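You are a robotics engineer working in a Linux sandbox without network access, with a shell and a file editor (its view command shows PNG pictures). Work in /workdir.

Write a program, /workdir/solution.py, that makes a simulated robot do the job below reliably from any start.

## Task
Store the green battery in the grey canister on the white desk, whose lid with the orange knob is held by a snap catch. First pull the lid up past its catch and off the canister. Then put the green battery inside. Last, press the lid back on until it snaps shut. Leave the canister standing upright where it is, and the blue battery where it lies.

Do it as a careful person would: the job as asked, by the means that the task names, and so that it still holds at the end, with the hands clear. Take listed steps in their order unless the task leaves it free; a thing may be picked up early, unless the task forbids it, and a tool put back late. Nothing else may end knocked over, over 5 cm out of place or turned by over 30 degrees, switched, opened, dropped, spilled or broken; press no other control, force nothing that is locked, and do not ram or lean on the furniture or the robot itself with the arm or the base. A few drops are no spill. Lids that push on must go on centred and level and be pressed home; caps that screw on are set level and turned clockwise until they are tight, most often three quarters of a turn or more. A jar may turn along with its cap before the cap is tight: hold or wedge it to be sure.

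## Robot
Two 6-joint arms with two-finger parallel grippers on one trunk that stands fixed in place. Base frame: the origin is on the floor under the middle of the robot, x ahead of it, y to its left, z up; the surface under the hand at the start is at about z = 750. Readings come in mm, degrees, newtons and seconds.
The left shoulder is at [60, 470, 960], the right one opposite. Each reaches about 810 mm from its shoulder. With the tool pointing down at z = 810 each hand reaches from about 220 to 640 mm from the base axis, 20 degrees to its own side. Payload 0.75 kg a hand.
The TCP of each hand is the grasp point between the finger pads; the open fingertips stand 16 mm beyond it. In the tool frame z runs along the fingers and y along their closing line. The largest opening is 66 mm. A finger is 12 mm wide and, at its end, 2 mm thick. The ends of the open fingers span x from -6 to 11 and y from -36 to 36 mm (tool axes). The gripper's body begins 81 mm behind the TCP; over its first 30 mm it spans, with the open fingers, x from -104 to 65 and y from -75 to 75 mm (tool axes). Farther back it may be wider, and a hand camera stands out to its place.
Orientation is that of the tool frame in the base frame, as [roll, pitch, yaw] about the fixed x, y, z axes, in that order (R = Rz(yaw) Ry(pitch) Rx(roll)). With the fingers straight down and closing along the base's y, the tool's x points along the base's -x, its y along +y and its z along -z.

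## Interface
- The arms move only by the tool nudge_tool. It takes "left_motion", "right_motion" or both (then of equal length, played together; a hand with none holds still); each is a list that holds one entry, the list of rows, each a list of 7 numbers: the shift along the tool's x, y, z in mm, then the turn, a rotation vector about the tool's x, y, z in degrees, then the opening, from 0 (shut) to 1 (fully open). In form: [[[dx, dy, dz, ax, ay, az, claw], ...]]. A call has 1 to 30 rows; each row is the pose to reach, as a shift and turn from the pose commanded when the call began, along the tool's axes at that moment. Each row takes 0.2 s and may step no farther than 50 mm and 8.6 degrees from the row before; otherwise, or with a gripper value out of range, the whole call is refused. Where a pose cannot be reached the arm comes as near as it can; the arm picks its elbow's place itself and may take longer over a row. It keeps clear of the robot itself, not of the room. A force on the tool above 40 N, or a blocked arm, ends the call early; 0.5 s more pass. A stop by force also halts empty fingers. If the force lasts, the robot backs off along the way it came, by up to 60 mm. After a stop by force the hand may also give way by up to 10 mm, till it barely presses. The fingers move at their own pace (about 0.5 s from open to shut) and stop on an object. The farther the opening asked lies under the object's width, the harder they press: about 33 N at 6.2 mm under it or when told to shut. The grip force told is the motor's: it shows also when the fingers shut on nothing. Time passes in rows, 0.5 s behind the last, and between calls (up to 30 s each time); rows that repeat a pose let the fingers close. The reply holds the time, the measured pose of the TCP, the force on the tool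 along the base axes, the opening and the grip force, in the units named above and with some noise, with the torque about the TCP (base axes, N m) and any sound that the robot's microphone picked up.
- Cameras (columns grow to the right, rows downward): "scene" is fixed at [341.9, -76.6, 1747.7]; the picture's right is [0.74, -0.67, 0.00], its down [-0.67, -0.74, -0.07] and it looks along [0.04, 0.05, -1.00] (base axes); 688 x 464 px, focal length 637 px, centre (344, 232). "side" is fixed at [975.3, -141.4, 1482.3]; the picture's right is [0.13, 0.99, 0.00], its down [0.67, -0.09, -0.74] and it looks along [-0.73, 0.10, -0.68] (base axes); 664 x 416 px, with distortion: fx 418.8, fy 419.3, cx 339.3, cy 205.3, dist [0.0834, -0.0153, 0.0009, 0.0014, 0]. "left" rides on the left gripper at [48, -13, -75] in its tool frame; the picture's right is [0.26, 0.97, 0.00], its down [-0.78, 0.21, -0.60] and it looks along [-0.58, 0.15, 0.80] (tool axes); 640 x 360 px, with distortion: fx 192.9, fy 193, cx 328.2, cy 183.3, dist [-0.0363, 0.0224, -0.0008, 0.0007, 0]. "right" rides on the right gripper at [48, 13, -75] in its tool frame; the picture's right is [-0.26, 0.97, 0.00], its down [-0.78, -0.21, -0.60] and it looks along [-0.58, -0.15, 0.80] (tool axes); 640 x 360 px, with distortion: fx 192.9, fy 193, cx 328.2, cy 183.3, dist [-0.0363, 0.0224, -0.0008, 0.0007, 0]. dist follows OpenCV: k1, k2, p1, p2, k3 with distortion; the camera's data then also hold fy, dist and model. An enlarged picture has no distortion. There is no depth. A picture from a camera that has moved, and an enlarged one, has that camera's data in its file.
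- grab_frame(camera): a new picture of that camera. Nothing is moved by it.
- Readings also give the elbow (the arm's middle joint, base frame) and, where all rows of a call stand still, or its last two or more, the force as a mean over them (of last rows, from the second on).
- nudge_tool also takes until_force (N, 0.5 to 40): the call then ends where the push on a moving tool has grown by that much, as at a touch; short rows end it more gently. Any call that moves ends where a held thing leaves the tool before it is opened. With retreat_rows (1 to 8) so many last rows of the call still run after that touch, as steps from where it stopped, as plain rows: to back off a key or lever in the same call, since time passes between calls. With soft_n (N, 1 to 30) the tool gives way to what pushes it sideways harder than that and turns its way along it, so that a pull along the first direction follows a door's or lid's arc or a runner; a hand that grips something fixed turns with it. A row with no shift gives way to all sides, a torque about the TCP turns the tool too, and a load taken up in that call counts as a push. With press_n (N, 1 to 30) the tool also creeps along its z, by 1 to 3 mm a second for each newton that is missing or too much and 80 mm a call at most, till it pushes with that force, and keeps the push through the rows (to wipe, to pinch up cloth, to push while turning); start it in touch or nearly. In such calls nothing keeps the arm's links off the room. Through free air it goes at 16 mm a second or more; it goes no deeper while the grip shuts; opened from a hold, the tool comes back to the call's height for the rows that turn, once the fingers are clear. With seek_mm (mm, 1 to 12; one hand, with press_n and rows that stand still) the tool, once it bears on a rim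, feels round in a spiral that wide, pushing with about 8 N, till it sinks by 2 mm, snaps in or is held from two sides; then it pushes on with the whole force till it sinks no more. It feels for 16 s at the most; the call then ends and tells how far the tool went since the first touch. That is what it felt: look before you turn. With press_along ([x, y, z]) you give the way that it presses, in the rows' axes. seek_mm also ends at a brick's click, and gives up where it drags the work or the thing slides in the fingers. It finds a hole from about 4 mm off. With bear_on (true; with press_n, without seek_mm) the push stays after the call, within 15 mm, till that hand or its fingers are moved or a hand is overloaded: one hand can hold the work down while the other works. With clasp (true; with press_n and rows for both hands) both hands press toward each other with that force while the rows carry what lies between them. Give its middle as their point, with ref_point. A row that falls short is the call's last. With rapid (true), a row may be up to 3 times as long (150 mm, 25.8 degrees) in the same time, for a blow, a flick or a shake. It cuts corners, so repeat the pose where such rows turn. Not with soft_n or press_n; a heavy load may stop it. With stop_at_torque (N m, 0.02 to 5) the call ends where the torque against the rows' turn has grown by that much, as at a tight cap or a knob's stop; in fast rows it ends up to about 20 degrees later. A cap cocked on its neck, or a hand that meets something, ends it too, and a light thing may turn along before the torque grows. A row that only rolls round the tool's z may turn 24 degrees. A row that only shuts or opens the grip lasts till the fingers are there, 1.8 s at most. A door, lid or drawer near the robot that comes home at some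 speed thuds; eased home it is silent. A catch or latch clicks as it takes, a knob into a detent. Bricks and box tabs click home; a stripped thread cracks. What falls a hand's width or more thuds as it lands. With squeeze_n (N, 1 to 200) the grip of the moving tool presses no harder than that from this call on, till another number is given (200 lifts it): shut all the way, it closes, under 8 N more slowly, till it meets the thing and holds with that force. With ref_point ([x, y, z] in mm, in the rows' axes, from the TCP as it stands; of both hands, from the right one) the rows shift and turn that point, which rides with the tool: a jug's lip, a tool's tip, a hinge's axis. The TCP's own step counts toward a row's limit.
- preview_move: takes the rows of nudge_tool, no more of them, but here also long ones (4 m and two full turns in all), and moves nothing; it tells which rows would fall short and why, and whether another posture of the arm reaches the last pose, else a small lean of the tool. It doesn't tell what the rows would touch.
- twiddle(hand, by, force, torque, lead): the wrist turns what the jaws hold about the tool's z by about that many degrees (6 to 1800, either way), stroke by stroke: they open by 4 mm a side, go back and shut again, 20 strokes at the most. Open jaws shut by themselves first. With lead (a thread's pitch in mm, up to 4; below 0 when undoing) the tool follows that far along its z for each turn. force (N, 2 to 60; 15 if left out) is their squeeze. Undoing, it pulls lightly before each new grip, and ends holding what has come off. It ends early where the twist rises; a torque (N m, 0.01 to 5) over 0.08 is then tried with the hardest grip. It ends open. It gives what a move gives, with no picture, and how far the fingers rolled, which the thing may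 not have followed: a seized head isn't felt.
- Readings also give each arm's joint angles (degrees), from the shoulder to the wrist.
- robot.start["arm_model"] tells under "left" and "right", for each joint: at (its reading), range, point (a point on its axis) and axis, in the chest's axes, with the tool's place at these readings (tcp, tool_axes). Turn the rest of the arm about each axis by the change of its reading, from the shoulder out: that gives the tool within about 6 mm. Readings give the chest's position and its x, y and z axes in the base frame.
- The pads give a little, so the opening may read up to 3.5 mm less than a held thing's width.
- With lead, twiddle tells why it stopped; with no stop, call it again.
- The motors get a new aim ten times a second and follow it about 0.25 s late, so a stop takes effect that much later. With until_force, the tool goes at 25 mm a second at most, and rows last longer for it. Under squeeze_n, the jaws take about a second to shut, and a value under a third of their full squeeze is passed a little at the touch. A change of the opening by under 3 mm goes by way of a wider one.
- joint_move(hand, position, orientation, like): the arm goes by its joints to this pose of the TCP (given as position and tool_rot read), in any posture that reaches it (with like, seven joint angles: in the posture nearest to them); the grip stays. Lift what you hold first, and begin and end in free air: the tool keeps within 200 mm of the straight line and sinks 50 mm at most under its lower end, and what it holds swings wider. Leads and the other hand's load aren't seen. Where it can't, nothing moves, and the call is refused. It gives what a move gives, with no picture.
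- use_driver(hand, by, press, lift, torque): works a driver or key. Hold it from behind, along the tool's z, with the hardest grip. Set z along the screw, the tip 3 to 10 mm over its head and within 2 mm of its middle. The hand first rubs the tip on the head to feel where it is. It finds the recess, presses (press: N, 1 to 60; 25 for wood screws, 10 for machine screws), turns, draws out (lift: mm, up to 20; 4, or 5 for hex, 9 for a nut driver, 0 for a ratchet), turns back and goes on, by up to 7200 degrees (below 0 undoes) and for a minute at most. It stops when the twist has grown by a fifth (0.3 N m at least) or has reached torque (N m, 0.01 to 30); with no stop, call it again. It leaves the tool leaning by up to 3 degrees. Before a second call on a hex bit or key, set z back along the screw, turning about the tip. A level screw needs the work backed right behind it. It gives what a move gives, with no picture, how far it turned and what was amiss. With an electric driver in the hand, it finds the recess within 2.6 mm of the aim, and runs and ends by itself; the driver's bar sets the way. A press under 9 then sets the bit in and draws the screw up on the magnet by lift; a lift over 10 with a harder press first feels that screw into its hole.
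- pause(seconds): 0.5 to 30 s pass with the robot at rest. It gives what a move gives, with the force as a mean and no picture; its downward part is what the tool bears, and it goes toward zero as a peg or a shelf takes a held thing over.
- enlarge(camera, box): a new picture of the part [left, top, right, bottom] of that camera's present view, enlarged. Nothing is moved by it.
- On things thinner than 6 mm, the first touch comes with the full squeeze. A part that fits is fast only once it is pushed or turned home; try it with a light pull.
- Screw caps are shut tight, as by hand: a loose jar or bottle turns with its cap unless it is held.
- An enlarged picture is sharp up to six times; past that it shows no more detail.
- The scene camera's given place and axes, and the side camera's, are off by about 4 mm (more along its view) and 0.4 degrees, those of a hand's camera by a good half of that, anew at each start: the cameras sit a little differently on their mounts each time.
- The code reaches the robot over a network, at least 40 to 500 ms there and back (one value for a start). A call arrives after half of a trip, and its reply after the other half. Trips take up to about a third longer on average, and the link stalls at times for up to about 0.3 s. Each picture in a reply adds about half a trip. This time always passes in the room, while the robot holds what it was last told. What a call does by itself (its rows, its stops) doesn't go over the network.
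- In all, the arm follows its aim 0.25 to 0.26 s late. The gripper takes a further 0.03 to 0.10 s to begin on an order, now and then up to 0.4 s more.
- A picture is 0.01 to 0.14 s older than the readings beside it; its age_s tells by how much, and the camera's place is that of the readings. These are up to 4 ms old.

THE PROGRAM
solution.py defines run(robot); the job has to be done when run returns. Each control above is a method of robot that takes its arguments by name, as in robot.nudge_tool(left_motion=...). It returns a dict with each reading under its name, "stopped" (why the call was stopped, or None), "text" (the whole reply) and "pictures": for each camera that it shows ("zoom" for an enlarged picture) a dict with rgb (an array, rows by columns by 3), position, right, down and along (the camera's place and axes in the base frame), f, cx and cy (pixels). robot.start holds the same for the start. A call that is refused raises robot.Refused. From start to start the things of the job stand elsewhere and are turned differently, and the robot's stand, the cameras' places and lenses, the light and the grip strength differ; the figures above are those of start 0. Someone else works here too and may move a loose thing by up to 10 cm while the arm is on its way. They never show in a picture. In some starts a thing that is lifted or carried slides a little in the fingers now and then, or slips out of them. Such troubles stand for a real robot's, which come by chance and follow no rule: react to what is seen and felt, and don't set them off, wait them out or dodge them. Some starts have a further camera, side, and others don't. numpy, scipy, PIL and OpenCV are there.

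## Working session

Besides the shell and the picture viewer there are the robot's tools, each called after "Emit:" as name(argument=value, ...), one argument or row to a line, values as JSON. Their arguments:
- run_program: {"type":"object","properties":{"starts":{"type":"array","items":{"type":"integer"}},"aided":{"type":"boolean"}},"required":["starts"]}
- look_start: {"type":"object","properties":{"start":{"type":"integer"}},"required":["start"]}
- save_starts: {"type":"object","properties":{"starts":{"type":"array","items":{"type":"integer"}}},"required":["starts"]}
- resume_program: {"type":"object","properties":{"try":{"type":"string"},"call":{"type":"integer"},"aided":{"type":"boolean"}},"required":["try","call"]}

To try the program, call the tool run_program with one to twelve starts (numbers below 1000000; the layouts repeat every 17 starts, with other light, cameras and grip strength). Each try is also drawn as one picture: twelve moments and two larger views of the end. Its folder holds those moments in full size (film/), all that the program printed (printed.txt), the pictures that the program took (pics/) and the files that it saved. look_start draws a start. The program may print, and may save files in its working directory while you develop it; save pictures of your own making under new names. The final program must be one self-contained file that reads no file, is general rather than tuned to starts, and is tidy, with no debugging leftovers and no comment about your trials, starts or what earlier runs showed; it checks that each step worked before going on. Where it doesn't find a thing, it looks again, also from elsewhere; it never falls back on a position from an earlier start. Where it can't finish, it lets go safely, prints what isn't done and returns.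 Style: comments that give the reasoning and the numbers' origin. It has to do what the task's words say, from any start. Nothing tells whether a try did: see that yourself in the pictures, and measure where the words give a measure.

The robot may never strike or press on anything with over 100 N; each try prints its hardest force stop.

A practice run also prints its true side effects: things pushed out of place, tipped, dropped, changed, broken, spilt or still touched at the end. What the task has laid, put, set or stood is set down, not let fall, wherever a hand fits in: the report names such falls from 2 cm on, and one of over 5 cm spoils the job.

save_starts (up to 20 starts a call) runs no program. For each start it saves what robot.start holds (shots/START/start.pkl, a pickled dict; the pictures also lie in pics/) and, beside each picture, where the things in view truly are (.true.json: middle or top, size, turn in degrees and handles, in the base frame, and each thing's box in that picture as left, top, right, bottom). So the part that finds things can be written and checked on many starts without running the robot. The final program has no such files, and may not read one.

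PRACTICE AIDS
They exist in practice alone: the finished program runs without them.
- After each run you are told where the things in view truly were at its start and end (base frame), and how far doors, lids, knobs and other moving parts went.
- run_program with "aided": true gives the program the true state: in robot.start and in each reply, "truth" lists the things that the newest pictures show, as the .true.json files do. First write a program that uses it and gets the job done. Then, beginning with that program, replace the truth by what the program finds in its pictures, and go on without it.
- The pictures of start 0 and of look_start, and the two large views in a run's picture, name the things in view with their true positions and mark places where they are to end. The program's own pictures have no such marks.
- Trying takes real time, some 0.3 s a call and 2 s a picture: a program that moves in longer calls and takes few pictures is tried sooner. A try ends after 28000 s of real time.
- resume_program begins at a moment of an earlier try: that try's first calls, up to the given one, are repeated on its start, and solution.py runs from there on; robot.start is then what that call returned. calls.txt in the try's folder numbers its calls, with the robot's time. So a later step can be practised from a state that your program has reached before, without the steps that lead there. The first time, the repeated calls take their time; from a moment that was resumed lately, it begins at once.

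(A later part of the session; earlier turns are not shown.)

Emit:
run_program(
  starts=[139,145,146,147,148,149,150,151,152,153,154,156],
  aided=true,
)

```text
start 139: the program ran to its end; ended at 177 s after 123 calls; force stops 0; side effects: none; picture: runs/034_start139/film.png
truly, at the start (base frame, mm): canister middle [236.0, 65.0, 817.0], turned -177.0 degrees; aa battery middle [308.0, 289.0, 757.0], turned 76.0 degrees; lid middle [236.0, 65.0, 893.0], turned -177.0 degrees
truly, at the end (base frame, mm): canister middle [235.0, 64.0, 817.0], turned -177.0 degrees; aa battery middle [241.0, 56.0, 761.0], turned 111.0 degrees; lid middle [235.0, 64.0, 893.0], turned -177.0 degrees
truly, parts that move: ctrl key slides from 0 (shut) to 2 (open) mm: -0 at the start, -0 to -0 on the way, -0 at the end; shift key slides from 0 (shut) to 2 (open) mm: -0 at the start, -0 to -0 on the way, -0 at the end; caps key slides from 0 (shut) to 2 (open) mm: -0 at the start, -0 to -0 on the way, -0 at the end; tab key slides from 0 (shut) to 2 (open) mm: -0 at the start, -0 to -0 on the way, -0 at the end
#21 'pop'}; #114 'snap'}; #123 Done: the green battery is in the canister and the lid has snapped shut.

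start 145: the program ran to its end; ended at 158 s after 123 calls; force stops 0; side effects: none; picture: runs/034_start145/film.png
truly, at the start (base frame, mm): canister middle [315.0, -18.0, 817.0], turned -149.0 degrees; aa battery middle [557.0, 107.0, 757.0], turned -113.0 degrees; lid middle [315.0, -18.0, 893.0], turned -149.0 degrees; aa battery middle [202.0, -163.0, 757.0], turned -45.0 degrees
truly, at the end (base frame, mm): canister middle [317.0, -15.0, 817.0], turned -150.0 degrees; aa battery middle [320.0, -17.0, 761.0], turned -68.0 degrees; aa battery middle [202.0, -163.0, 757.0], turned -45.0 degrees; lid middle [317.0, -15.0, 893.0], turned -150.0 degrees
#22 'pop'}; #114 'snap'}; #123 Done: the green battery is in the canister and the lid has snapped shut.

start 146: the program ran to its end; ended at 160 s after 126 calls; force stops 0; side effects: none; picture: runs/034_start146/film.png
truly, at the start (base frame, mm): canister middle [261.0, -76.0, 817.0], turned -109.0 degrees; aa battery middle [494.0, 74.0, 757.0], turned 52.0 degrees; lid middle [261.0, -76.0, 893.0], turned -109.0 degrees; aa battery middle [211.0, -171.0, 757.0], turned -45.0 degrees
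truly, at the end (base frame, mm): canister middle [264.0, -72.0, 817.0], turned -109.0 degrees; aa battery middle [263.0, -73.0, 761.0], turned 60.0 degrees; lid middle [264.0, -72.0, 893.0], turned -109.0 degrees; aa battery middle [211.0, -171.0, 757.0], turned -45.0 degrees
#20 'pop'}; #117 'snap'}; #126 Done: the green battery is in the canister and the lid has snapped shut.

start 147: the program ran to its end; ended at 186 s after 130 calls; force stops 0; side effects: none; picture: runs/034_start147/film.png
truly, at the start (base frame, mm): canister middle [333.0, 5.0, 817.0], turned -14.0 degrees; aa battery middle [496.0, -79.0, 757.0], turned -124.0 degrees; lid middle [333.0, 5.0, 893.0], turned -14.0 degrees; aa battery middle [293.0, -209.0, 757.0], turned -45.0 degrees
truly, at the end (base frame, mm): canister middle [335.0, 9.0, 817.0], turned -14.0 degrees; aa battery middle [331.0, -4.0, 761.0], turned -111.0 degrees; aa battery middle [293.0, -209.0, 757.0], turned -45.0 degrees; lid middle [335.0, 9.0, 893.0], turned -14.0 degrees
truly, parts that move: ctrl key slides from 0 (shut) to 2 (open) mm: -0 at the start, -0 to -0 on the way, -0 at the end; shift key slides from 0 (shut) to 2 (open) mm: -0 at the start, -0 to -0 on the way, -0 at the end; caps key slides from 0 (shut) to 2 (open) mm: -0 at the start, -0 to -0 on the way, -0 at the end; tab key slides from 0 (shut) to 2 (open) mm: -0 at the start, -0 to -0 on the way, -0 at the end; esc key slides from 0 (shut) to 2 (open) mm: -0 at the start, -0 to -0 on the way, -0 at the end; alt key slides from 0 (shut) to 2 (open) mm: -0 at the start, -0 to -0 on the way, -0 at the end; letter a key slides from 0 (shut) to 2 (open) mm: -0 at the start, -0 to -0 on the way, -0 at the end; one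 key slides from 0 (shut) to 2 (open) mm: -0 at the start, -0 to -0 on the way, -0 at the end
#23 'pop'}; #121 'snap'}; #130 Done: the green battery is in the canister and the lid has snapped shut.

start 148: the program ran to its end; ended at 203 s after 127 calls; force stops 0; side effects: none; picture: runs/034_start148/film.png
truly, at the start (base frame, mm): canister middle [337.0, 0.0, 817.0], turned 5.0 degrees; aa battery middle [547.0, 20.0, 757.0], turned -176.0 degrees; lid middle [337.0, 0.0, 893.0], turned 5.0 degrees; aa battery middle [333.0, -169.0, 757.0], turned -45.0 degrees
truly, at the end (base frame, mm): canister middle [339.0, 6.0, 817.0], turned 5.0 degrees; aa battery middle [339.0, 3.0, 761.0], turned 119.0 degrees; lid middle [339.0, 6.0, 893.0], turned 5.0 degrees; aa battery middle [333.0, -169.0, 757.0], turned -45.0 degrees
truly, parts that move: esc key slides from 0 (shut) to 2 (open) mm: -0 at the start, -0 to -0 on the way, -0 at the end; one key slides from 0 (shut) to 2 (open) mm: -0 at the start, -0 to -0 on the way, -0 at the end; ctrl key slides from 0 (shut) to 2 (open) mm: -0 at the start, -0 to -0 on the way, -0 at the end; caps key slides from 0 (shut) to 2 (open) mm: -0 at the start, -0 to -0 on the way, -0 at the end; shift key slides from 0 (shut) to 2 (open) mm: -0 at the start, -0 to -0 on the way, -0 at the end
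#24 'pop'}; #118 'snap'}; #127 Done: the green battery is in the canister and the lid has snapped shut.

start 149: the program ran to its end; ended at 177 s after 125 calls; force stops 0; side effects: none; picture: runs/034_start149/film.png
truly, at the start (base frame, mm): canister middle [328.0, -89.0, 817.0], turned 129.0 degrees; aa battery middle [518.0, -49.0, 757.0], turned 111.0 degrees; lid middle [328.0, -89.0, 893.0], turned 129.0 degrees; aa battery middle [328.0, -246.0, 757.0], turned -45.0 degrees
truly, at the end (base frame, mm): canister middle [329.0, -87.0, 817.0], turned 129.0 degrees; aa battery middle [324.0, -93.0, 761.0], turned 57.0 degrees; lid middle [329.0, -87.0, 893.0], turned 129.0 degrees; aa battery middle [328.0, -246.0, 757.0], turned -45.0 degrees
truly, parts that move: ctrl key slides from 0 (shut) to 2 (open) mm: -0 at the start, -0 to -0 on the way, -0 at the end; shift key slides from 0 (shut) to 2 (open) mm: -0 at the start, -0 to -0 on the way, -0 at the end; caps key slides from 0 (shut) to 2 (open) mm: -0 at the start, -0 to -0 on the way, -0 at the end; tab key slides from 0 (shut) to 2 (open) mm: -0 at the start, -0 to -0 on the way, -0 at the end; esc key slides from 0 (shut) to 2 (open) mm: -0 at the start, -0 to -0 on the way, -0 at the end; alt key slides from 0 (shut) to 2 (open) mm: -0 at the start, -0 to -0 on the way, -0 at the end; letter a key slides from 0 (shut) to 2 (open) mm: -0 at the start, -0 to -0 on the way, -0 at the end; one key slides from 0 (shut) to 2 (open) mm: -0 at the start, -0 to -0 on the way, -0 at the end
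#20 'pop'}; #116 'snap'}; #125 Done: the green battery is in the canister and the lid has snapped shut.

start 150: the program ran to its end; ended at 165 s after 128 calls; force stops 0; side effects: none; picture: runs/034_start150/film.png
truly, at the start (base frame, mm): canister middle [313.0, -38.0, 817.0], turned 88.0 degrees; aa battery middle [525.0, -17.0, 757.0], turned 67.0 degrees; lid middle [313.0, -38.0, 893.0], turned 88.0 degrees; aa battery middle [233.0, -264.0, 757.0], turned -45.0 degrees
truly, at the end (base frame, mm): canister middle [314.0, -36.0, 817.0], turned 88.0 degrees; aa battery middle [310.0, -36.0, 761.0], turned 22.0 degrees; aa battery middle [233.0, -264.0, 757.0], turned -45.0 degrees; lid middle [314.0, -36.0, 893.0], turned 88.0 degrees
truly, parts that move: ctrl key slides from 0 (shut) to 2 (open) mm: -0 at the start, -0 to -0 on the way, -0 at the end; shift key slides from 0 (shut) to 2 (open) mm: -0 at the start, -0 to -0 on the way, -0 at the end; caps key slides from 0 (shut) to 2 (open) mm: -0 at the start, -0 to -0 on the way, -0 at the end; tab key slides from 0 (shut) to 2 (open) mm: -0 at the start, -0 to -0 on the way, -0 at the end; esc key slides from 0 (shut) to 2 (open) mm: -0 at the start, -0 to -0 on the way, -0 at the end
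#24 'pop'}; #119 'snap'}; #128 Done: the green battery is in the canister and the lid has snapped shut.

start 151: the program ran to its end; ended at 281 s after 172 calls; force stops 0; side effects: none; picture: runs/034_start151/film.png
truly, at the start (base frame, mm): canister middle [327.0, -106.0, 817.0], turned 113.0 degrees; aa battery middle [452.0, -33.0, 757.0], turned -112.0 degrees; lid middle [327.0, -106.0, 893.0], turned 113.0 degrees; aa battery middle [258.0, -244.0, 757.0], turned -45.0 degrees
truly, at the end (base frame, mm): canister middle [331.0, -103.0, 817.0], turned 113.0 degrees; aa battery middle [322.0, -108.0, 761.0], turned 57.0 degrees; lid middle [331.0, -103.0, 893.0], turned 114.0 degrees; aa battery middle [258.0, -244.0, 757.0], turned -45.0 degrees
truly, parts that move: ctrl key slides from 0 (shut) to 2 (open) mm: -0 at the start, -0 to -0 on the way, -0 at the end; shift key slides from 0 (shut) to 2 (open) mm: -0 at the start, -0 to -0 on the way, -0 at the end; caps key slides from 0 (shut) to 2 (open) mm: -0 at the start, -0 to -0 on the way, -0 at the end; alt key slides from 0 (shut) to 2 (open) mm: -0 at the start, -0 to -0 on the way, -0 at the end; tab key slides from 0 (shut) to 2 (open) mm: -0 at the start, -0 to -0 on the way, -0 at the end; letter z key slides from 0 (shut) to 2 (open) mm: -0 at the start, -0 to -0 on the way, -0 at the end; esc key slides from 0 (shut) to 2 (open) mm: -0 at the start, -0 to -0 on the way, -0 at the end; letter a key slides from 0 (shut) to 2 (open) mm: -0 at the start, -0 to -0 on the way, -0 at the end
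#19 'pop'}; #163 'snap'}; #172 Done: the green battery is in the canister and the lid has snapped shut.

start 152: the program ran to its end; ended at 210 s after 131 calls; force stops 0; side effects: none; picture: runs/034_start152/film.png
truly, at the start (base frame, mm): canister middle [358.0, -113.0, 817.0], turned -139.0 degrees; aa battery middle [632.0, -138.0, 757.0], turned -7.0 degrees; lid middle [358.0, -113.0, 893.0], turned -139.0 degrees; aa battery middle [353.0, -243.0, 757.0], turned -45.0 degrees
truly, at the end (base frame, mm): canister middle [359.0, -109.0, 817.0], turned -138.0 degrees; aa battery middle [360.0, -106.0, 761.0], turned 52.0 degrees; lid middle [359.0, -109.0, 892.0], turned -139.0 degrees; aa battery middle [353.0, -243.0, 757.0], turned -45.0 degrees
truly, parts that move: ctrl key slides from 0 (shut) to 2 (open) mm: -0 at the start, -0 to -0 on the way, -0 at the end; shift key slides from 0 (shut) to 2 (open) mm: -0 at the start, -0 to -0 on the way, -0 at the end; caps key slides from 0 (shut) to 2 (open) mm: -0 at the start, -0 to -0 on the way, -0 at the end; tab key slides from 0 (shut) to 2 (open) mm: -0 at the start, -0 to -0 on the way, -0 at the end; alt key slides from 0 (shut) to 2 (open) mm: -0 at the start, -0 to -0 on the way, -0 at the end; esc key slides from 0 (shut) to 2 (open) mm: -0 at the start, -0 to -0 on the way, -0 at the end; letter z key slides from 0 (shut) to 2 (open) mm: -0 at the start, -0 to -0 on the way, -0 at the end; letter a key slides from 0 (shut) to 2 (open) mm: -0 at the start, -0 to -0 on the way, -0 at the end
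#22 'pop'}; #122 'snap'}; #131 Done: the green battery is in the canister and the lid has snapped shut.

start 153: the program ran to its end; ended at 166 s after 125 calls; force stops 0; side effects: none; picture: runs/034_start153/film.png
truly, at the start (base frame, mm): canister middle [433.0, -62.0, 817.0], turned -67.0 degrees; aa battery middle [592.0, -67.0, 757.0], turned -172.0 degrees; lid middle [433.0, -62.0, 893.0], turned -67.0 degrees; aa battery middle [259.0, -290.0, 757.0], turned -45.0 degrees
truly, at the end (base frame, mm): canister middle [433.0, -60.0, 817.0], turned -67.0 degrees; aa battery middle [428.0, -67.0, 761.0], turned -128.0 degrees; aa battery middle [259.0, -290.0, 757.0], turned -45.0 degrees; lid middle [433.0, -60.0, 893.0], turned -69.0 degrees
truly, parts that move: ctrl key slides from 0 (shut) to 2 (open) mm: -0 at the start, -0 to -0 on the way, -0 at the end; shift key slides from 0 (shut) to 2 (open) mm: -0 at the start, -0 to -0 on the way, -0 at the end; caps key slides from 0 (shut) to 2 (open) mm: -0 at the start, -0 to -0 on the way, -0 at the end; tab key slides from 0 (shut) to 2 (open) mm: -0 at the start, -0 to -0 on the way, -0 at the end; esc key slides from 0 (shut) to 2 (open) mm: -0 at the start, -0 to -0 on the way, -0 at the end; alt key slides from 0 (shut) to 2 (open) mm: -0 at the start, -0 to -0 on the way, -0 at the end; one key slides from 0 (shut) to 2 (open) mm: -0 at the start, -0 to -0 on the way, -0 at the end; letter a key slides from 0 (shut) to 2 (open) mm: -0 at the start, -0 to -0 on the way, -0 at the end
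#21 'pop'}; #116 'snap'}; #125 Done: the green battery is in the canister and the lid has snapped shut.

start 154: the program ran to its end; ended at 177 s after 133 calls; force stops 0; side effects: none; picture: runs/034_start154/film.png
truly, at the start (base frame, mm): canister middle [294.0, -88.0, 817.0], turned 63.0 degrees; aa battery middle [521.0, 36.0, 757.0], turned -81.0 degrees; lid middle [294.0, -88.0, 893.0], turned 63.0 degrees; aa battery middle [231.0, -192.0, 757.0], turned -45.0 degrees
truly, at the end (base frame, mm): canister middle [294.0, -85.0, 817.0], turned 62.0 degrees; aa battery middle [296.0, -79.0, 761.0], turned -119.0 degrees; lid middle [294.0, -85.0, 893.0], turned 63.0 degrees; aa battery middle [231.0, -192.0, 757.0], turned -45.0 degrees
#21 'pop'}; #124 'snap'}; #133 Done: the green battery is in the canister and the lid has snapped shut.

start 156: the program ran to its end; ended at 186 s after 126 calls; force stops 0; side effects: none; picture: runs/034_start156/film.png
truly, at the start (base frame, mm): canister middle [236.0, 65.0, 817.0], turned -177.0 degrees; aa battery middle [308.0, 289.0, 757.0], turned 76.0 degrees; lid middle [236.0, 65.0, 893.0], turned -177.0 degrees
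truly, at the end (base frame, mm): canister middle [236.0, 63.0, 817.0], turned -177.0 degrees; aa battery middle [237.0, 60.0, 761.0], turned 112.0 degrees; lid middle [236.0, 63.0, 893.0], turned -176.0 degrees
truly, parts that move: ctrl key slides from 0 (shut) to 2 (open) mm: -0 at the start, -0 to -0 on the way, -0 at the end; shift key slides from 0 (shut) to 2 (open) mm: -0 at the start, -0 to -0 on the way, -0 at the end; caps key slides from 0 (shut) to 2 (open) mm: -0 at the start, -0 to -0 on the way, -0 at the end; tab key slides from 0 (shut) to 2 (open) mm: -0 at the start, -0 to -0 on the way, -0 at the end; esc key slides from 0 (shut) to 2 (open) mm: -0 at the start, -0 to -0 on the way, -0 at the end
#22 'pop'}; #117 'snap'}; #126 Done: the green battery is in the canister and the lid has snapped shut.
```

```bash
cd /workdir && cat dev/build.sh && dev/build.sh final && python -m pyflakes solution.py; awk 'length>120' solution.py | wc -l; wc -l solution.py; grep -n -i "truth\|debug\|trial\|open(" solution.py | head
```

```text
#!/bin/bash
cd /workdir; if [ "$1" = final ]; then cat src/[0-9]*.py > solution.py; else cat src/[0-9]*.py "$@" dev/wrap.py > solution.py; fi; python3 -m py_compile solution.py && python3 -m pyflakes solution.py 2>/dev/null; wc -l solution.py
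1484 solution.py
0
1484 solution.py
python3.13: No module named pyflakes
```

```bash
cd /workdir && sed -n 1,420p solution.py
```

```text
"""Store the green battery in the grey canister and snap its lid back on.

The scene camera says roughly where things are.  The arms' readings are off by
millimetres and degrees, so every grip and every placing is aimed with the
hand's own camera, by fitting the outline of a known shape to its picture.
Lengths are in mm, angles in degrees, forces in N.
"""
import itertools

import cv2
import numpy as np
from scipy import ndimage
from scipy.signal import fftconvolve
from scipy.spatial.transform import Rotation

# Sizes of the things, measured in enlarged pictures.
DESK_Z = 750.0
CAN_RADIUS, CAN_HEIGHT = 53.0, 135.0
RIM_RADIUS = 52.0                 # the sharp edge that the mouth shows
RIM_Z, FLOOR_Z = DESK_Z + CAN_HEIGHT, DESK_Z + 4.0
LID_RADIUS, LID_HEIGHT = 56.0, 44.0
SKIRT = 11.3                      # a shut lid's lower edge lies this far under the rim
KNOB_Z = 36.5                     # widest part of the knob, over the lid's lower edge
LID_PROFILE = [(54.6, 0.3), (54.5, 14.8), (54.0, 16.5), (52.5, 18.1), (50.1, 19.5), (42.1, 21.4)]
KNOB_PROFILE = [(9.1, 33.4), (10.2, 34.8), (10.7, 36.4), (10.5, 38.3), (9.9, 40.2), (9.1, 41.6), (7.7, 42.5)]
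CELL_RADIUS, CELL_LENGTH = 7.0, 49.2   # an AA battery ("cell" in the code), without its button
CELL_Z = DESK_Z + CELL_RADIUS
SLEEVE = (-23.4, 14.6)            # its coloured part, from its middle; the rest is a silver cap

# The gripper in the tool frame, from its data sheet and its outline in pictures.
OPEN = 66.0
TIP_Z = 16.0
TIP_X = (-1.3, 8.1)               # the straight end of a finger

UP = np.array([0.0, 0.0, 1.0])
FINGERS_DOWN = np.diag([-1.0, 1.0, -1.0])


class Trouble(Exception):
    """A step did not work; the job looks again and retries."""


# ---------------------------------------------------------------- geometry

def turn(vector):
    return Rotation.from_rotvec(np.asarray(vector, float), degrees=True).as_matrix()


def turn_vector(matrix):
    return Rotation.from_matrix(matrix).as_rotvec(degrees=True)


def about_y(angle):
    c, s = np.cos(np.radians(angle)), np.sin(np.radians(angle))
    return np.array([[c, 0, s], [0, 1, 0], [-s, 0, c]])


def about_z(angle):
    c, s = np.cos(np.radians(angle)), np.sin(np.radians(angle))
    return np.array([[c, -s, 0], [s, c, 0], [0, 0, 1]])


def length(vector):
    return np.linalg.norm(vector, axis=-1)


def unit(vector):
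    return vector / np.maximum(length(vector), 1e-9)[..., None]


def heading(vector):
    return float(np.degrees(np.arctan2(vector[1], vector[0])))


def wrap(angle):
    return (angle + 180.0) % 360.0 - 180.0


def angle_between(a, b):
    return float(np.degrees(np.arctan2(length(np.cross(a, b)), np.dot(a, b))))


def swing(a, b):
    """The smallest rotation that takes direction a to direction b."""
    return turn(unit(np.cross(a, b)) * angle_between(a, b))


def at_height(point, z):
    return np.array([point[0], point[1], z])


def leaning(yaw, lean):
    """Tool axes with the fingers leaning from straight down toward `yaw`, hand camera trailing."""
    return about_z(yaw) @ about_y(-lean) @ FINGERS_DOWN


class Pose:
    """A place p and axes R (columns)."""

    def __init__(self, p, R=np.eye(3)):
        self.p, self.R = np.array(p, float), np.array(R, float)

    def __matmul__(self, other):
        return Pose(self.apply(other.p), self.R @ other.R)

    def apply(self, points):
        return np.asarray(points, float) @ self.R.T + self.p

    def inverse(self):
        return Pose(-self.R.T @ self.p, self.R.T)

    def shifted(self, vector):
        return Pose(self.p + vector, self.R)

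    @property
    def axis(self):
        return self.R[:, 2]


def pose_with(point, place, R):
    """The tool pose of axes R that has the tool's `point` at `place`."""
    return Pose(place - R @ point, R)


# ---------------------------------------------------------------- pictures

def camera_pose(picture):
    axes = np.column_stack([picture[k] for k in ("right", "down", "along")])
    return Pose(picture["position"], Rotation.from_matrix(axes).as_matrix())      # the given axes are rounded


class View:
    """A picture together with its camera; `pose` overrides the camera's given place."""

    def __init__(self, picture, pose=None):
        self.rgb = picture["rgb"].astype(np.float32)
        self.pose = pose or camera_pose(picture)
        self.focal = np.array([picture["f"], picture.get("fy", picture["f"])])
        self.centre = np.array([picture["cx"], picture["cy"]])
        self.dist = np.array(picture.get("dist", np.zeros(5)), float)
        self.size = np.array(self.rgb.shape[1::-1])
        self.hidden = np.zeros(self.rgb.shape[:2], np.uint8)

    def project(self, points):
        local = self.pose.inverse().apply(points)
        x, y = (local[..., k] / np.maximum(local[..., 2], 1.0) for k in (0, 1))
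        k1, k2, p1, p2, k3 = self.dist
        r2 = np.minimum(x * x + y * y, 5.0)       # the lens model holds only inside the picture
        gain = 1 + r2 * (k1 + r2 * (k2 + r2 * k3))
        bent = [x * gain + 2 * p1 * x * y + p2 * (r2 + 2 * x * x),
                y * gain + 2 * p2 * x * y + p1 * (r2 + 2 * y * y)]
        return np.stack(bent, -1) * self.focal + self.centre

    def rays(self, pixels):
        bent = ((np.asarray(pixels, float) - self.centre) / self.focal).reshape(-1, 1, 2)
        flat = cv2.undistortPoints(bent, np.eye(3), self.dist).reshape(-1, 2)
        return unit(np.c_[flat, np.ones(len(flat))] @ self.pose.R.T)

    def on_level(self, pixels, z):
        rays = self.rays(pixels)
        return self.pose.p + rays * ((z - self.pose.p[2]) / np.minimum(rays[:, 2:], -1e-3))

    def shows(self, pixels):
        inside = np.all((pixels > 2) & (pixels < self.size - 2), axis=-1)
        index = np.clip(pixels, 0, self.size - 1).astype(int)
        return inside & (self.hidden[index[..., 1], index[..., 0]] == 0)

    def hide(self, points, all_but=False):
        """Leave out what the convex body with these corners covers, or all but that."""
        hull = cv2.convexHull(np.clip(self.project(points), -2e4, 2e4).astype(np.int32))
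        self.hidden |= cv2.fillConvexPoly(np.zeros_like(self.hidden), hull, 1) != all_but

    def box_round(self, points):
        """A box for `enlarge` that holds these points, at most the six times that stay sharp."""
        pixels = np.clip(self.project(points), 0, self.size)
        low, high = pixels.min(0), pixels.max(0)
        half = np.clip(((high - low) / self.size).max(), 1 / 6, 1) * self.size / 2
        middle = np.clip((low + high) / 2, half, self.size - half)
        return [int(round(v)) for v in (*(middle - half), *(middle + half))]

    def level_grid(self, middle, span, cell):
        """Points of a level square round `middle`, and their pixels."""
        steps = np.arange(-span, span + cell / 2, cell)
        x, y = np.meshgrid(steps, steps)
        points = middle + np.stack([x, y, 0 * x], -1)
        return points, self.project(points)

    def tint(self, colour):
        """How orange, green or blue each pixel is, with the light's cast taken out."""
        smooth = cv2.GaussianBlur(self.rgb, (0, 0), 0.7)
        some = smooth[::4, ::4].reshape(-1, 3)
        white = np.median(some[some.sum(1) >= np.median(some.sum(1))], axis=0) + 1
        r, g, b = np.moveaxis(smooth * white.mean() / white, -1, 0)
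        excess = {"orange": np.minimum(r - b, 3 * (r - g)) / 2,
                  "green": g - np.maximum(r, b), "blue": b - np.maximum(r, g)}[colour]
        return excess / (r + g + b + 40)          # the 40 keeps the grain of dark parts out

    def blobs(self, colour, faint=0.055):
        """Pixels of each clear patch of that colour, out to where it gets `faint`, the largest first.

        Glints and lettering part a patch, so pieces within its own width of it belong to it.
        """
        tint = self.tint(colour)
        mask = cv2.morphologyEx((tint > faint).astype(np.uint8), cv2.MORPH_CLOSE, np.ones((5, 5), np.uint8))
        count, labels = cv2.connectedComponents(mask)
        clear = np.bincount(labels[tint > 0.055], minlength=count)
        pieces = [np.argwhere(labels == k)[:, ::-1] + 0.5 for k in range(1, count) if clear[k] >= 12]
        groups = []
        for piece in sorted(pieces, key=len, reverse=True):
            near = [group for group in groups if length(group[0] - piece.mean(0)).min() < np.sqrt(len(group[0]))]
            if near:
                near[0].append(piece)
            else:
                groups.append([piece])
        return [np.vstack(group) for group in groups]


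class Camera:
    def __init__(self, robot, name):
        self.robot, self.name = robot, name
        self.first = robot.start["pictures"][name]

    def shoot(self, points, pose=None):
        """The whole picture, or one enlarged round these points as seen from `pose`."""
        if points is None:
            return self.robot.grab_frame(camera=self.name)["pictures"][self.name]
        box = View(self.first, pose).box_round(points)
        return self.robot.enlarge(camera=self.name, box=box)["pictures"]["zoom"]

    def look(self, points=None):
        return View(self.shoot(points))


def sample(image, pixels):
    x, y = ((pixels[..., k] - 0.5).astype(np.float32) for k in (0, 1))
    return cv2.remap(image, x, y, cv2.INTER_LINEAR, borderMode=cv2.BORDER_REPLICATE)


def lathe(profile, count=96):
    """Points on the circles (radius, height) of a round body."""
    angle = np.linspace(0, 2 * np.pi, count, endpoint=False)
    return np.concatenate([np.c_[r * np.cos(angle), r * np.sin(angle), np.full(count, z)] for r, z in profile])


def ball(middle, radius):
    return middle + radius * lathe([(0, -1), (0.7, -0.7), (1, 0), (0.7, 0.7), (0, 1)], 12)


# An outline is a function of a view and of the thing's pose.  It gives the
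# curves that show as edges from there, as points in the thing's own frame.

def silhouette(view, pose, points, count):
    pixels = view.project(pose.apply(points))
    hull = cv2.convexHull(pixels.astype(np.float32), returnPoints=False).ravel()
    hull = np.r_[hull, hull[0]]
    along = np.r_[0, np.cumsum(length(np.diff(pixels[hull], axis=0)))]
    even = np.linspace(0, along[-1], count, endpoint=False)
    return np.column_stack([np.interp(even, along, points[hull, k]) for k in range(3)])


def lid_outline(view, pose):
    return [silhouette(view, pose, lathe(LID_PROFILE), 140), silhouette(view, pose, lathe(KNOB_PROFILE), 50)]


def rim_outline(view, pose):
    return [lathe([(RIM_RADIUS, 0.0)], 160)]


def sleeve_ends(view, pose):
    """The arcs at which a battery's sleeve ends, short of its sides, where the gloss drowns its colour."""
    eye = pose.inverse().apply(view.pose.p)
    half = np.arccos(min(CELL_RADIUS / max(length(eye[:2]), 1e-6), 0.99))
    angle = np.arctan2(eye[1], eye[0]) + 0.85 * np.linspace(-half, half, 14)
    arc = CELL_RADIUS * np.c_[np.cos(angle), np.sin(angle), 0 * angle]
    return [arc + UP * end for end in SLEEVE]


def cell_outline(view, pose):
    body = lathe([(CELL_RADIUS, -CELL_LENGTH / 2), (CELL_RADIUS, CELL_LENGTH / 2)], 48)
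    return [silhouette(view, pose, body, 100)] + sleeve_ends(view, pose)


def cell_end_outline(view, pose):
    return [lathe([(CELL_RADIUS, 0.0)], 40)]


def finger_section(side, opening, back, margin=0.0):
    """Corners of a finger's cross-section, `back` mm from its tip.

    The fingers are wedges; the slopes are read off their outline in pictures.
    """
    xs = (TIP_X[0] - 0.36 * back - margin, TIP_X[1] + 0.22 * back + margin)
    ys = (opening / 2 + 0.10 * back - margin, opening / 2 + 1.8 + 0.45 * back + margin)
    return np.array([[x, side * y, TIP_Z - back] for x in xs for y in ys])


def fingers_outline(view, pose):
    curves = []
    for side in (-1, 1):
        tip, near, far = (finger_section(side, OPEN, back) for back in (0, 1, 32))
        curves += [np.linspace(near[k], far[k], 14) for k in (0, 3)]
        curves.append(np.linspace(tip[0], tip[2], 12)[1:-1])
    return curves


def fit_outline(view, outline, guess, shift, tilt):
    """Move `guess` until the outline lies on edges of the picture.

    `shift` (mm) and `tilt` (degrees) say how far off the guess may be.  Returns
    the pose and the share of the visible outline that has an edge under it.
    Glints and shadows make edges too, so the first rounds let random handfuls
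    of edges vote for a pose; the later ones refine it on the nearest edges.
    """
    image = 100 * np.log(cv2.GaussianBlur(view.rgb, (0, 0), 0.7) + 60)   # contrast, not brightness
    spread = np.r_[np.full(3, shift), np.full(2, tilt)]
    random = np.random.default_rng(0)
    pose, share = guess, 0.0

    def moved(step):
        step = step * spread
        return Pose(pose.p + step[:3], pose.R @ turn([*step[3:], 0]))

    for scope in (2.0, 0.7, 0, 0, 0):
        curves = outline(view, pose)
        points = np.concatenate(curves)
        pixels = view.project(pose.apply(points))
        along = unit(np.concatenate([np.gradient(view.project(pose.apply(c)), axis=0) for c in curves]))
        seen = view.shows(pixels)
        if seen.sum() < 20:
            return pose, 0.0
        points, pixels, along = points[seen], pixels[seen], along[seen]
        across = along[:, ::-1] * [1, -1]
        slope = np.column_stack([np.sum((view.project(moved(0.01 * e).apply(points)) - pixels) * across, 1) / 0.01
                                 for e in np.eye(5)])

        # Edge strength across the outline, every quarter pixel, averaged a little along it.
        reach = int(np.clip(scope * np.median(length(slope)), 5, 70))
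        offsets = np.arange(-4 * reach, 4 * reach + 1) / 4
        line = pixels[:, None] + across[:, None] * offsets[:, None]
        profile = np.mean([sample(image, line + k * along[:, None]) for k in (-1.5, 0, 1.5)], axis=0)
        strength = 4 * length(ndimage.gaussian_filter1d(profile, 2.5, axis=1, order=1))
        edge = (strength == ndimage.maximum_filter1d(strength, 13, axis=1)) & (strength > 1.5) & view.shows(line)
        edge[:, [0, -1]] = False
        weight = edge * strength / (strength + 4)     # a very strong edge counts no more than a clear one
        if edge.sum() < 10:
            return pose, 0.0

        if scope:
            rows, columns = np.nonzero(edge)
            odds = weight[rows, columns] ** 3
            pick = random.choice(len(rows), (3000, 5), p=odds / odds.sum())
            a, b = slope[rows[pick]], offsets[columns[pick]]
            a[::2, 3:] = 0                            # handfuls of three hit more often
            at = a.transpose(0, 2, 1)
            steps = np.linalg.solve(at @ a + 0.3 * np.eye(5), at @ b[..., None])[..., 0]
            steps[0] = 0
            reward = ndimage.grey_dilation(weight, structure=-(np.arange(-10, 11)[None] / 10.0) ** 2)
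            reward[:, [0, -1]] = 0
            index = np.clip(np.round(4 * (steps @ slope.T + reach)), 0, len(offsets) - 1).astype(int)
            votes = reward[np.arange(len(points)), index].mean(1) - 0.004 * np.sum(steps ** 2, 1)
            step = steps[votes.argmax()]
        else:
            step = np.zeros(5)

        for tolerance in (2.0, 1.0, 0.5):
            gap = np.abs(offsets - (slope @ step)[:, None])
            pull = weight / (1 + (gap / tolerance) ** 2) ** 2
            best = pull.argmax(1)
            weighted = slope * pull.max(1)[:, None]
            step = np.linalg.solve(weighted.T @ slope + np.eye(5), weighted.T @ offsets[best])
        share = float(np.mean((edge & (gap < 1.0)).any(1)))
        pose = moved(step)
    return pose, share


def find_ring(view, middle, radius, span):
    """The middle of the level circle of that radius that shows best within `span` of `middle`."""
    points, pixels = view.level_grid(middle, span + radius + 5, 1.0)
    grey = sample(100 * np.log(cv2.GaussianBlur(view.rgb.mean(2), (0, 0), 1.0) + 60), pixels)
    down, right = np.gradient(grey)
    # Squaring the gradient drops its sign: the ring may be lighter or darker than what is behind it.
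    edges = (right + 1j * down) ** 2 * view.shows(pixels)
    edges /= np.abs(edges) + 2.0
    steps = np.arange(-int(radius) - 5, int(radius) + 6)
    spoke = steps[None] + 1j * steps[:, None]
    ring = np.exp(-((np.abs(spoke) - radius) / 2.0) ** 2 - 2j * np.angle(spoke))
    score = fftconvolve(edges, ring, mode="same").real
    score[length(points - middle) > span] = -np.inf
    return points[np.unravel_index(score.argmax(), score.shape)]


def find_patches(view, colour, z, long, wide):
    """Middle and direction of each patch of that colour that, at height z, looks that long and wide."""
    found = []
    for pixels in view.blobs(colour):
        points = view.on_level(pixels, z)
        sight = view.on_level(pixels.mean(0), z)[0] - view.pose.p
        spread = np.linalg.eigvalsh(np.cov(view.rays(pixels).T))[1:]
        size = length(sight) * np.sqrt(12 * np.maximum(spread, 0))    # the sides of a rectangle that spreads so
        if long[0] < size[1] < long[1] and wide[0] < size[0] < wide[1] and sight[2] < -20:
            smear = sight[:2] / sight[2] * size[0] / 4    # its thickness draws it out along a slanting sight
            axes = np.linalg.eigh(np.cov(points[:, :2].T) - np.outer(smear, smear))[1]
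            found.append((view.pose.p + sight, np.r_[axes[:, 1], 0]))
    return found


def find_knobs(view, heights):
    """Where the lid would lie at each of these heights, for each orange patch of its knob's size."""
    return [Pose(p - UP * KNOB_Z)
            for z in heights for p, _ in find_patches(view, "orange", z + KNOB_Z, (12, 36), (8, 28))]


def shows_cell_inside(view, rim):
    """Whether the green battery shows in the canister: by its sleeve or, standing on end, as a small disc."""
    patches = find_patches(view, "green", FLOOR_Z + CELL_RADIUS, (12, 56), (4, 24))
    if any(length((place - rim)[:2]) < RIM_RADIUS for place, _ in patches):
        return True
    view.hide(rim + lathe([(RIM_RADIUS - 3, 0)]), all_but=True)
    end = find_ring(view, at_height(rim, FLOOR_Z + CELL_LENGTH), CELL_RADIUS, RIM_RADIUS - CELL_RADIUS)
    # Grain alone may put edges under 0.7 of so small an outline.
```

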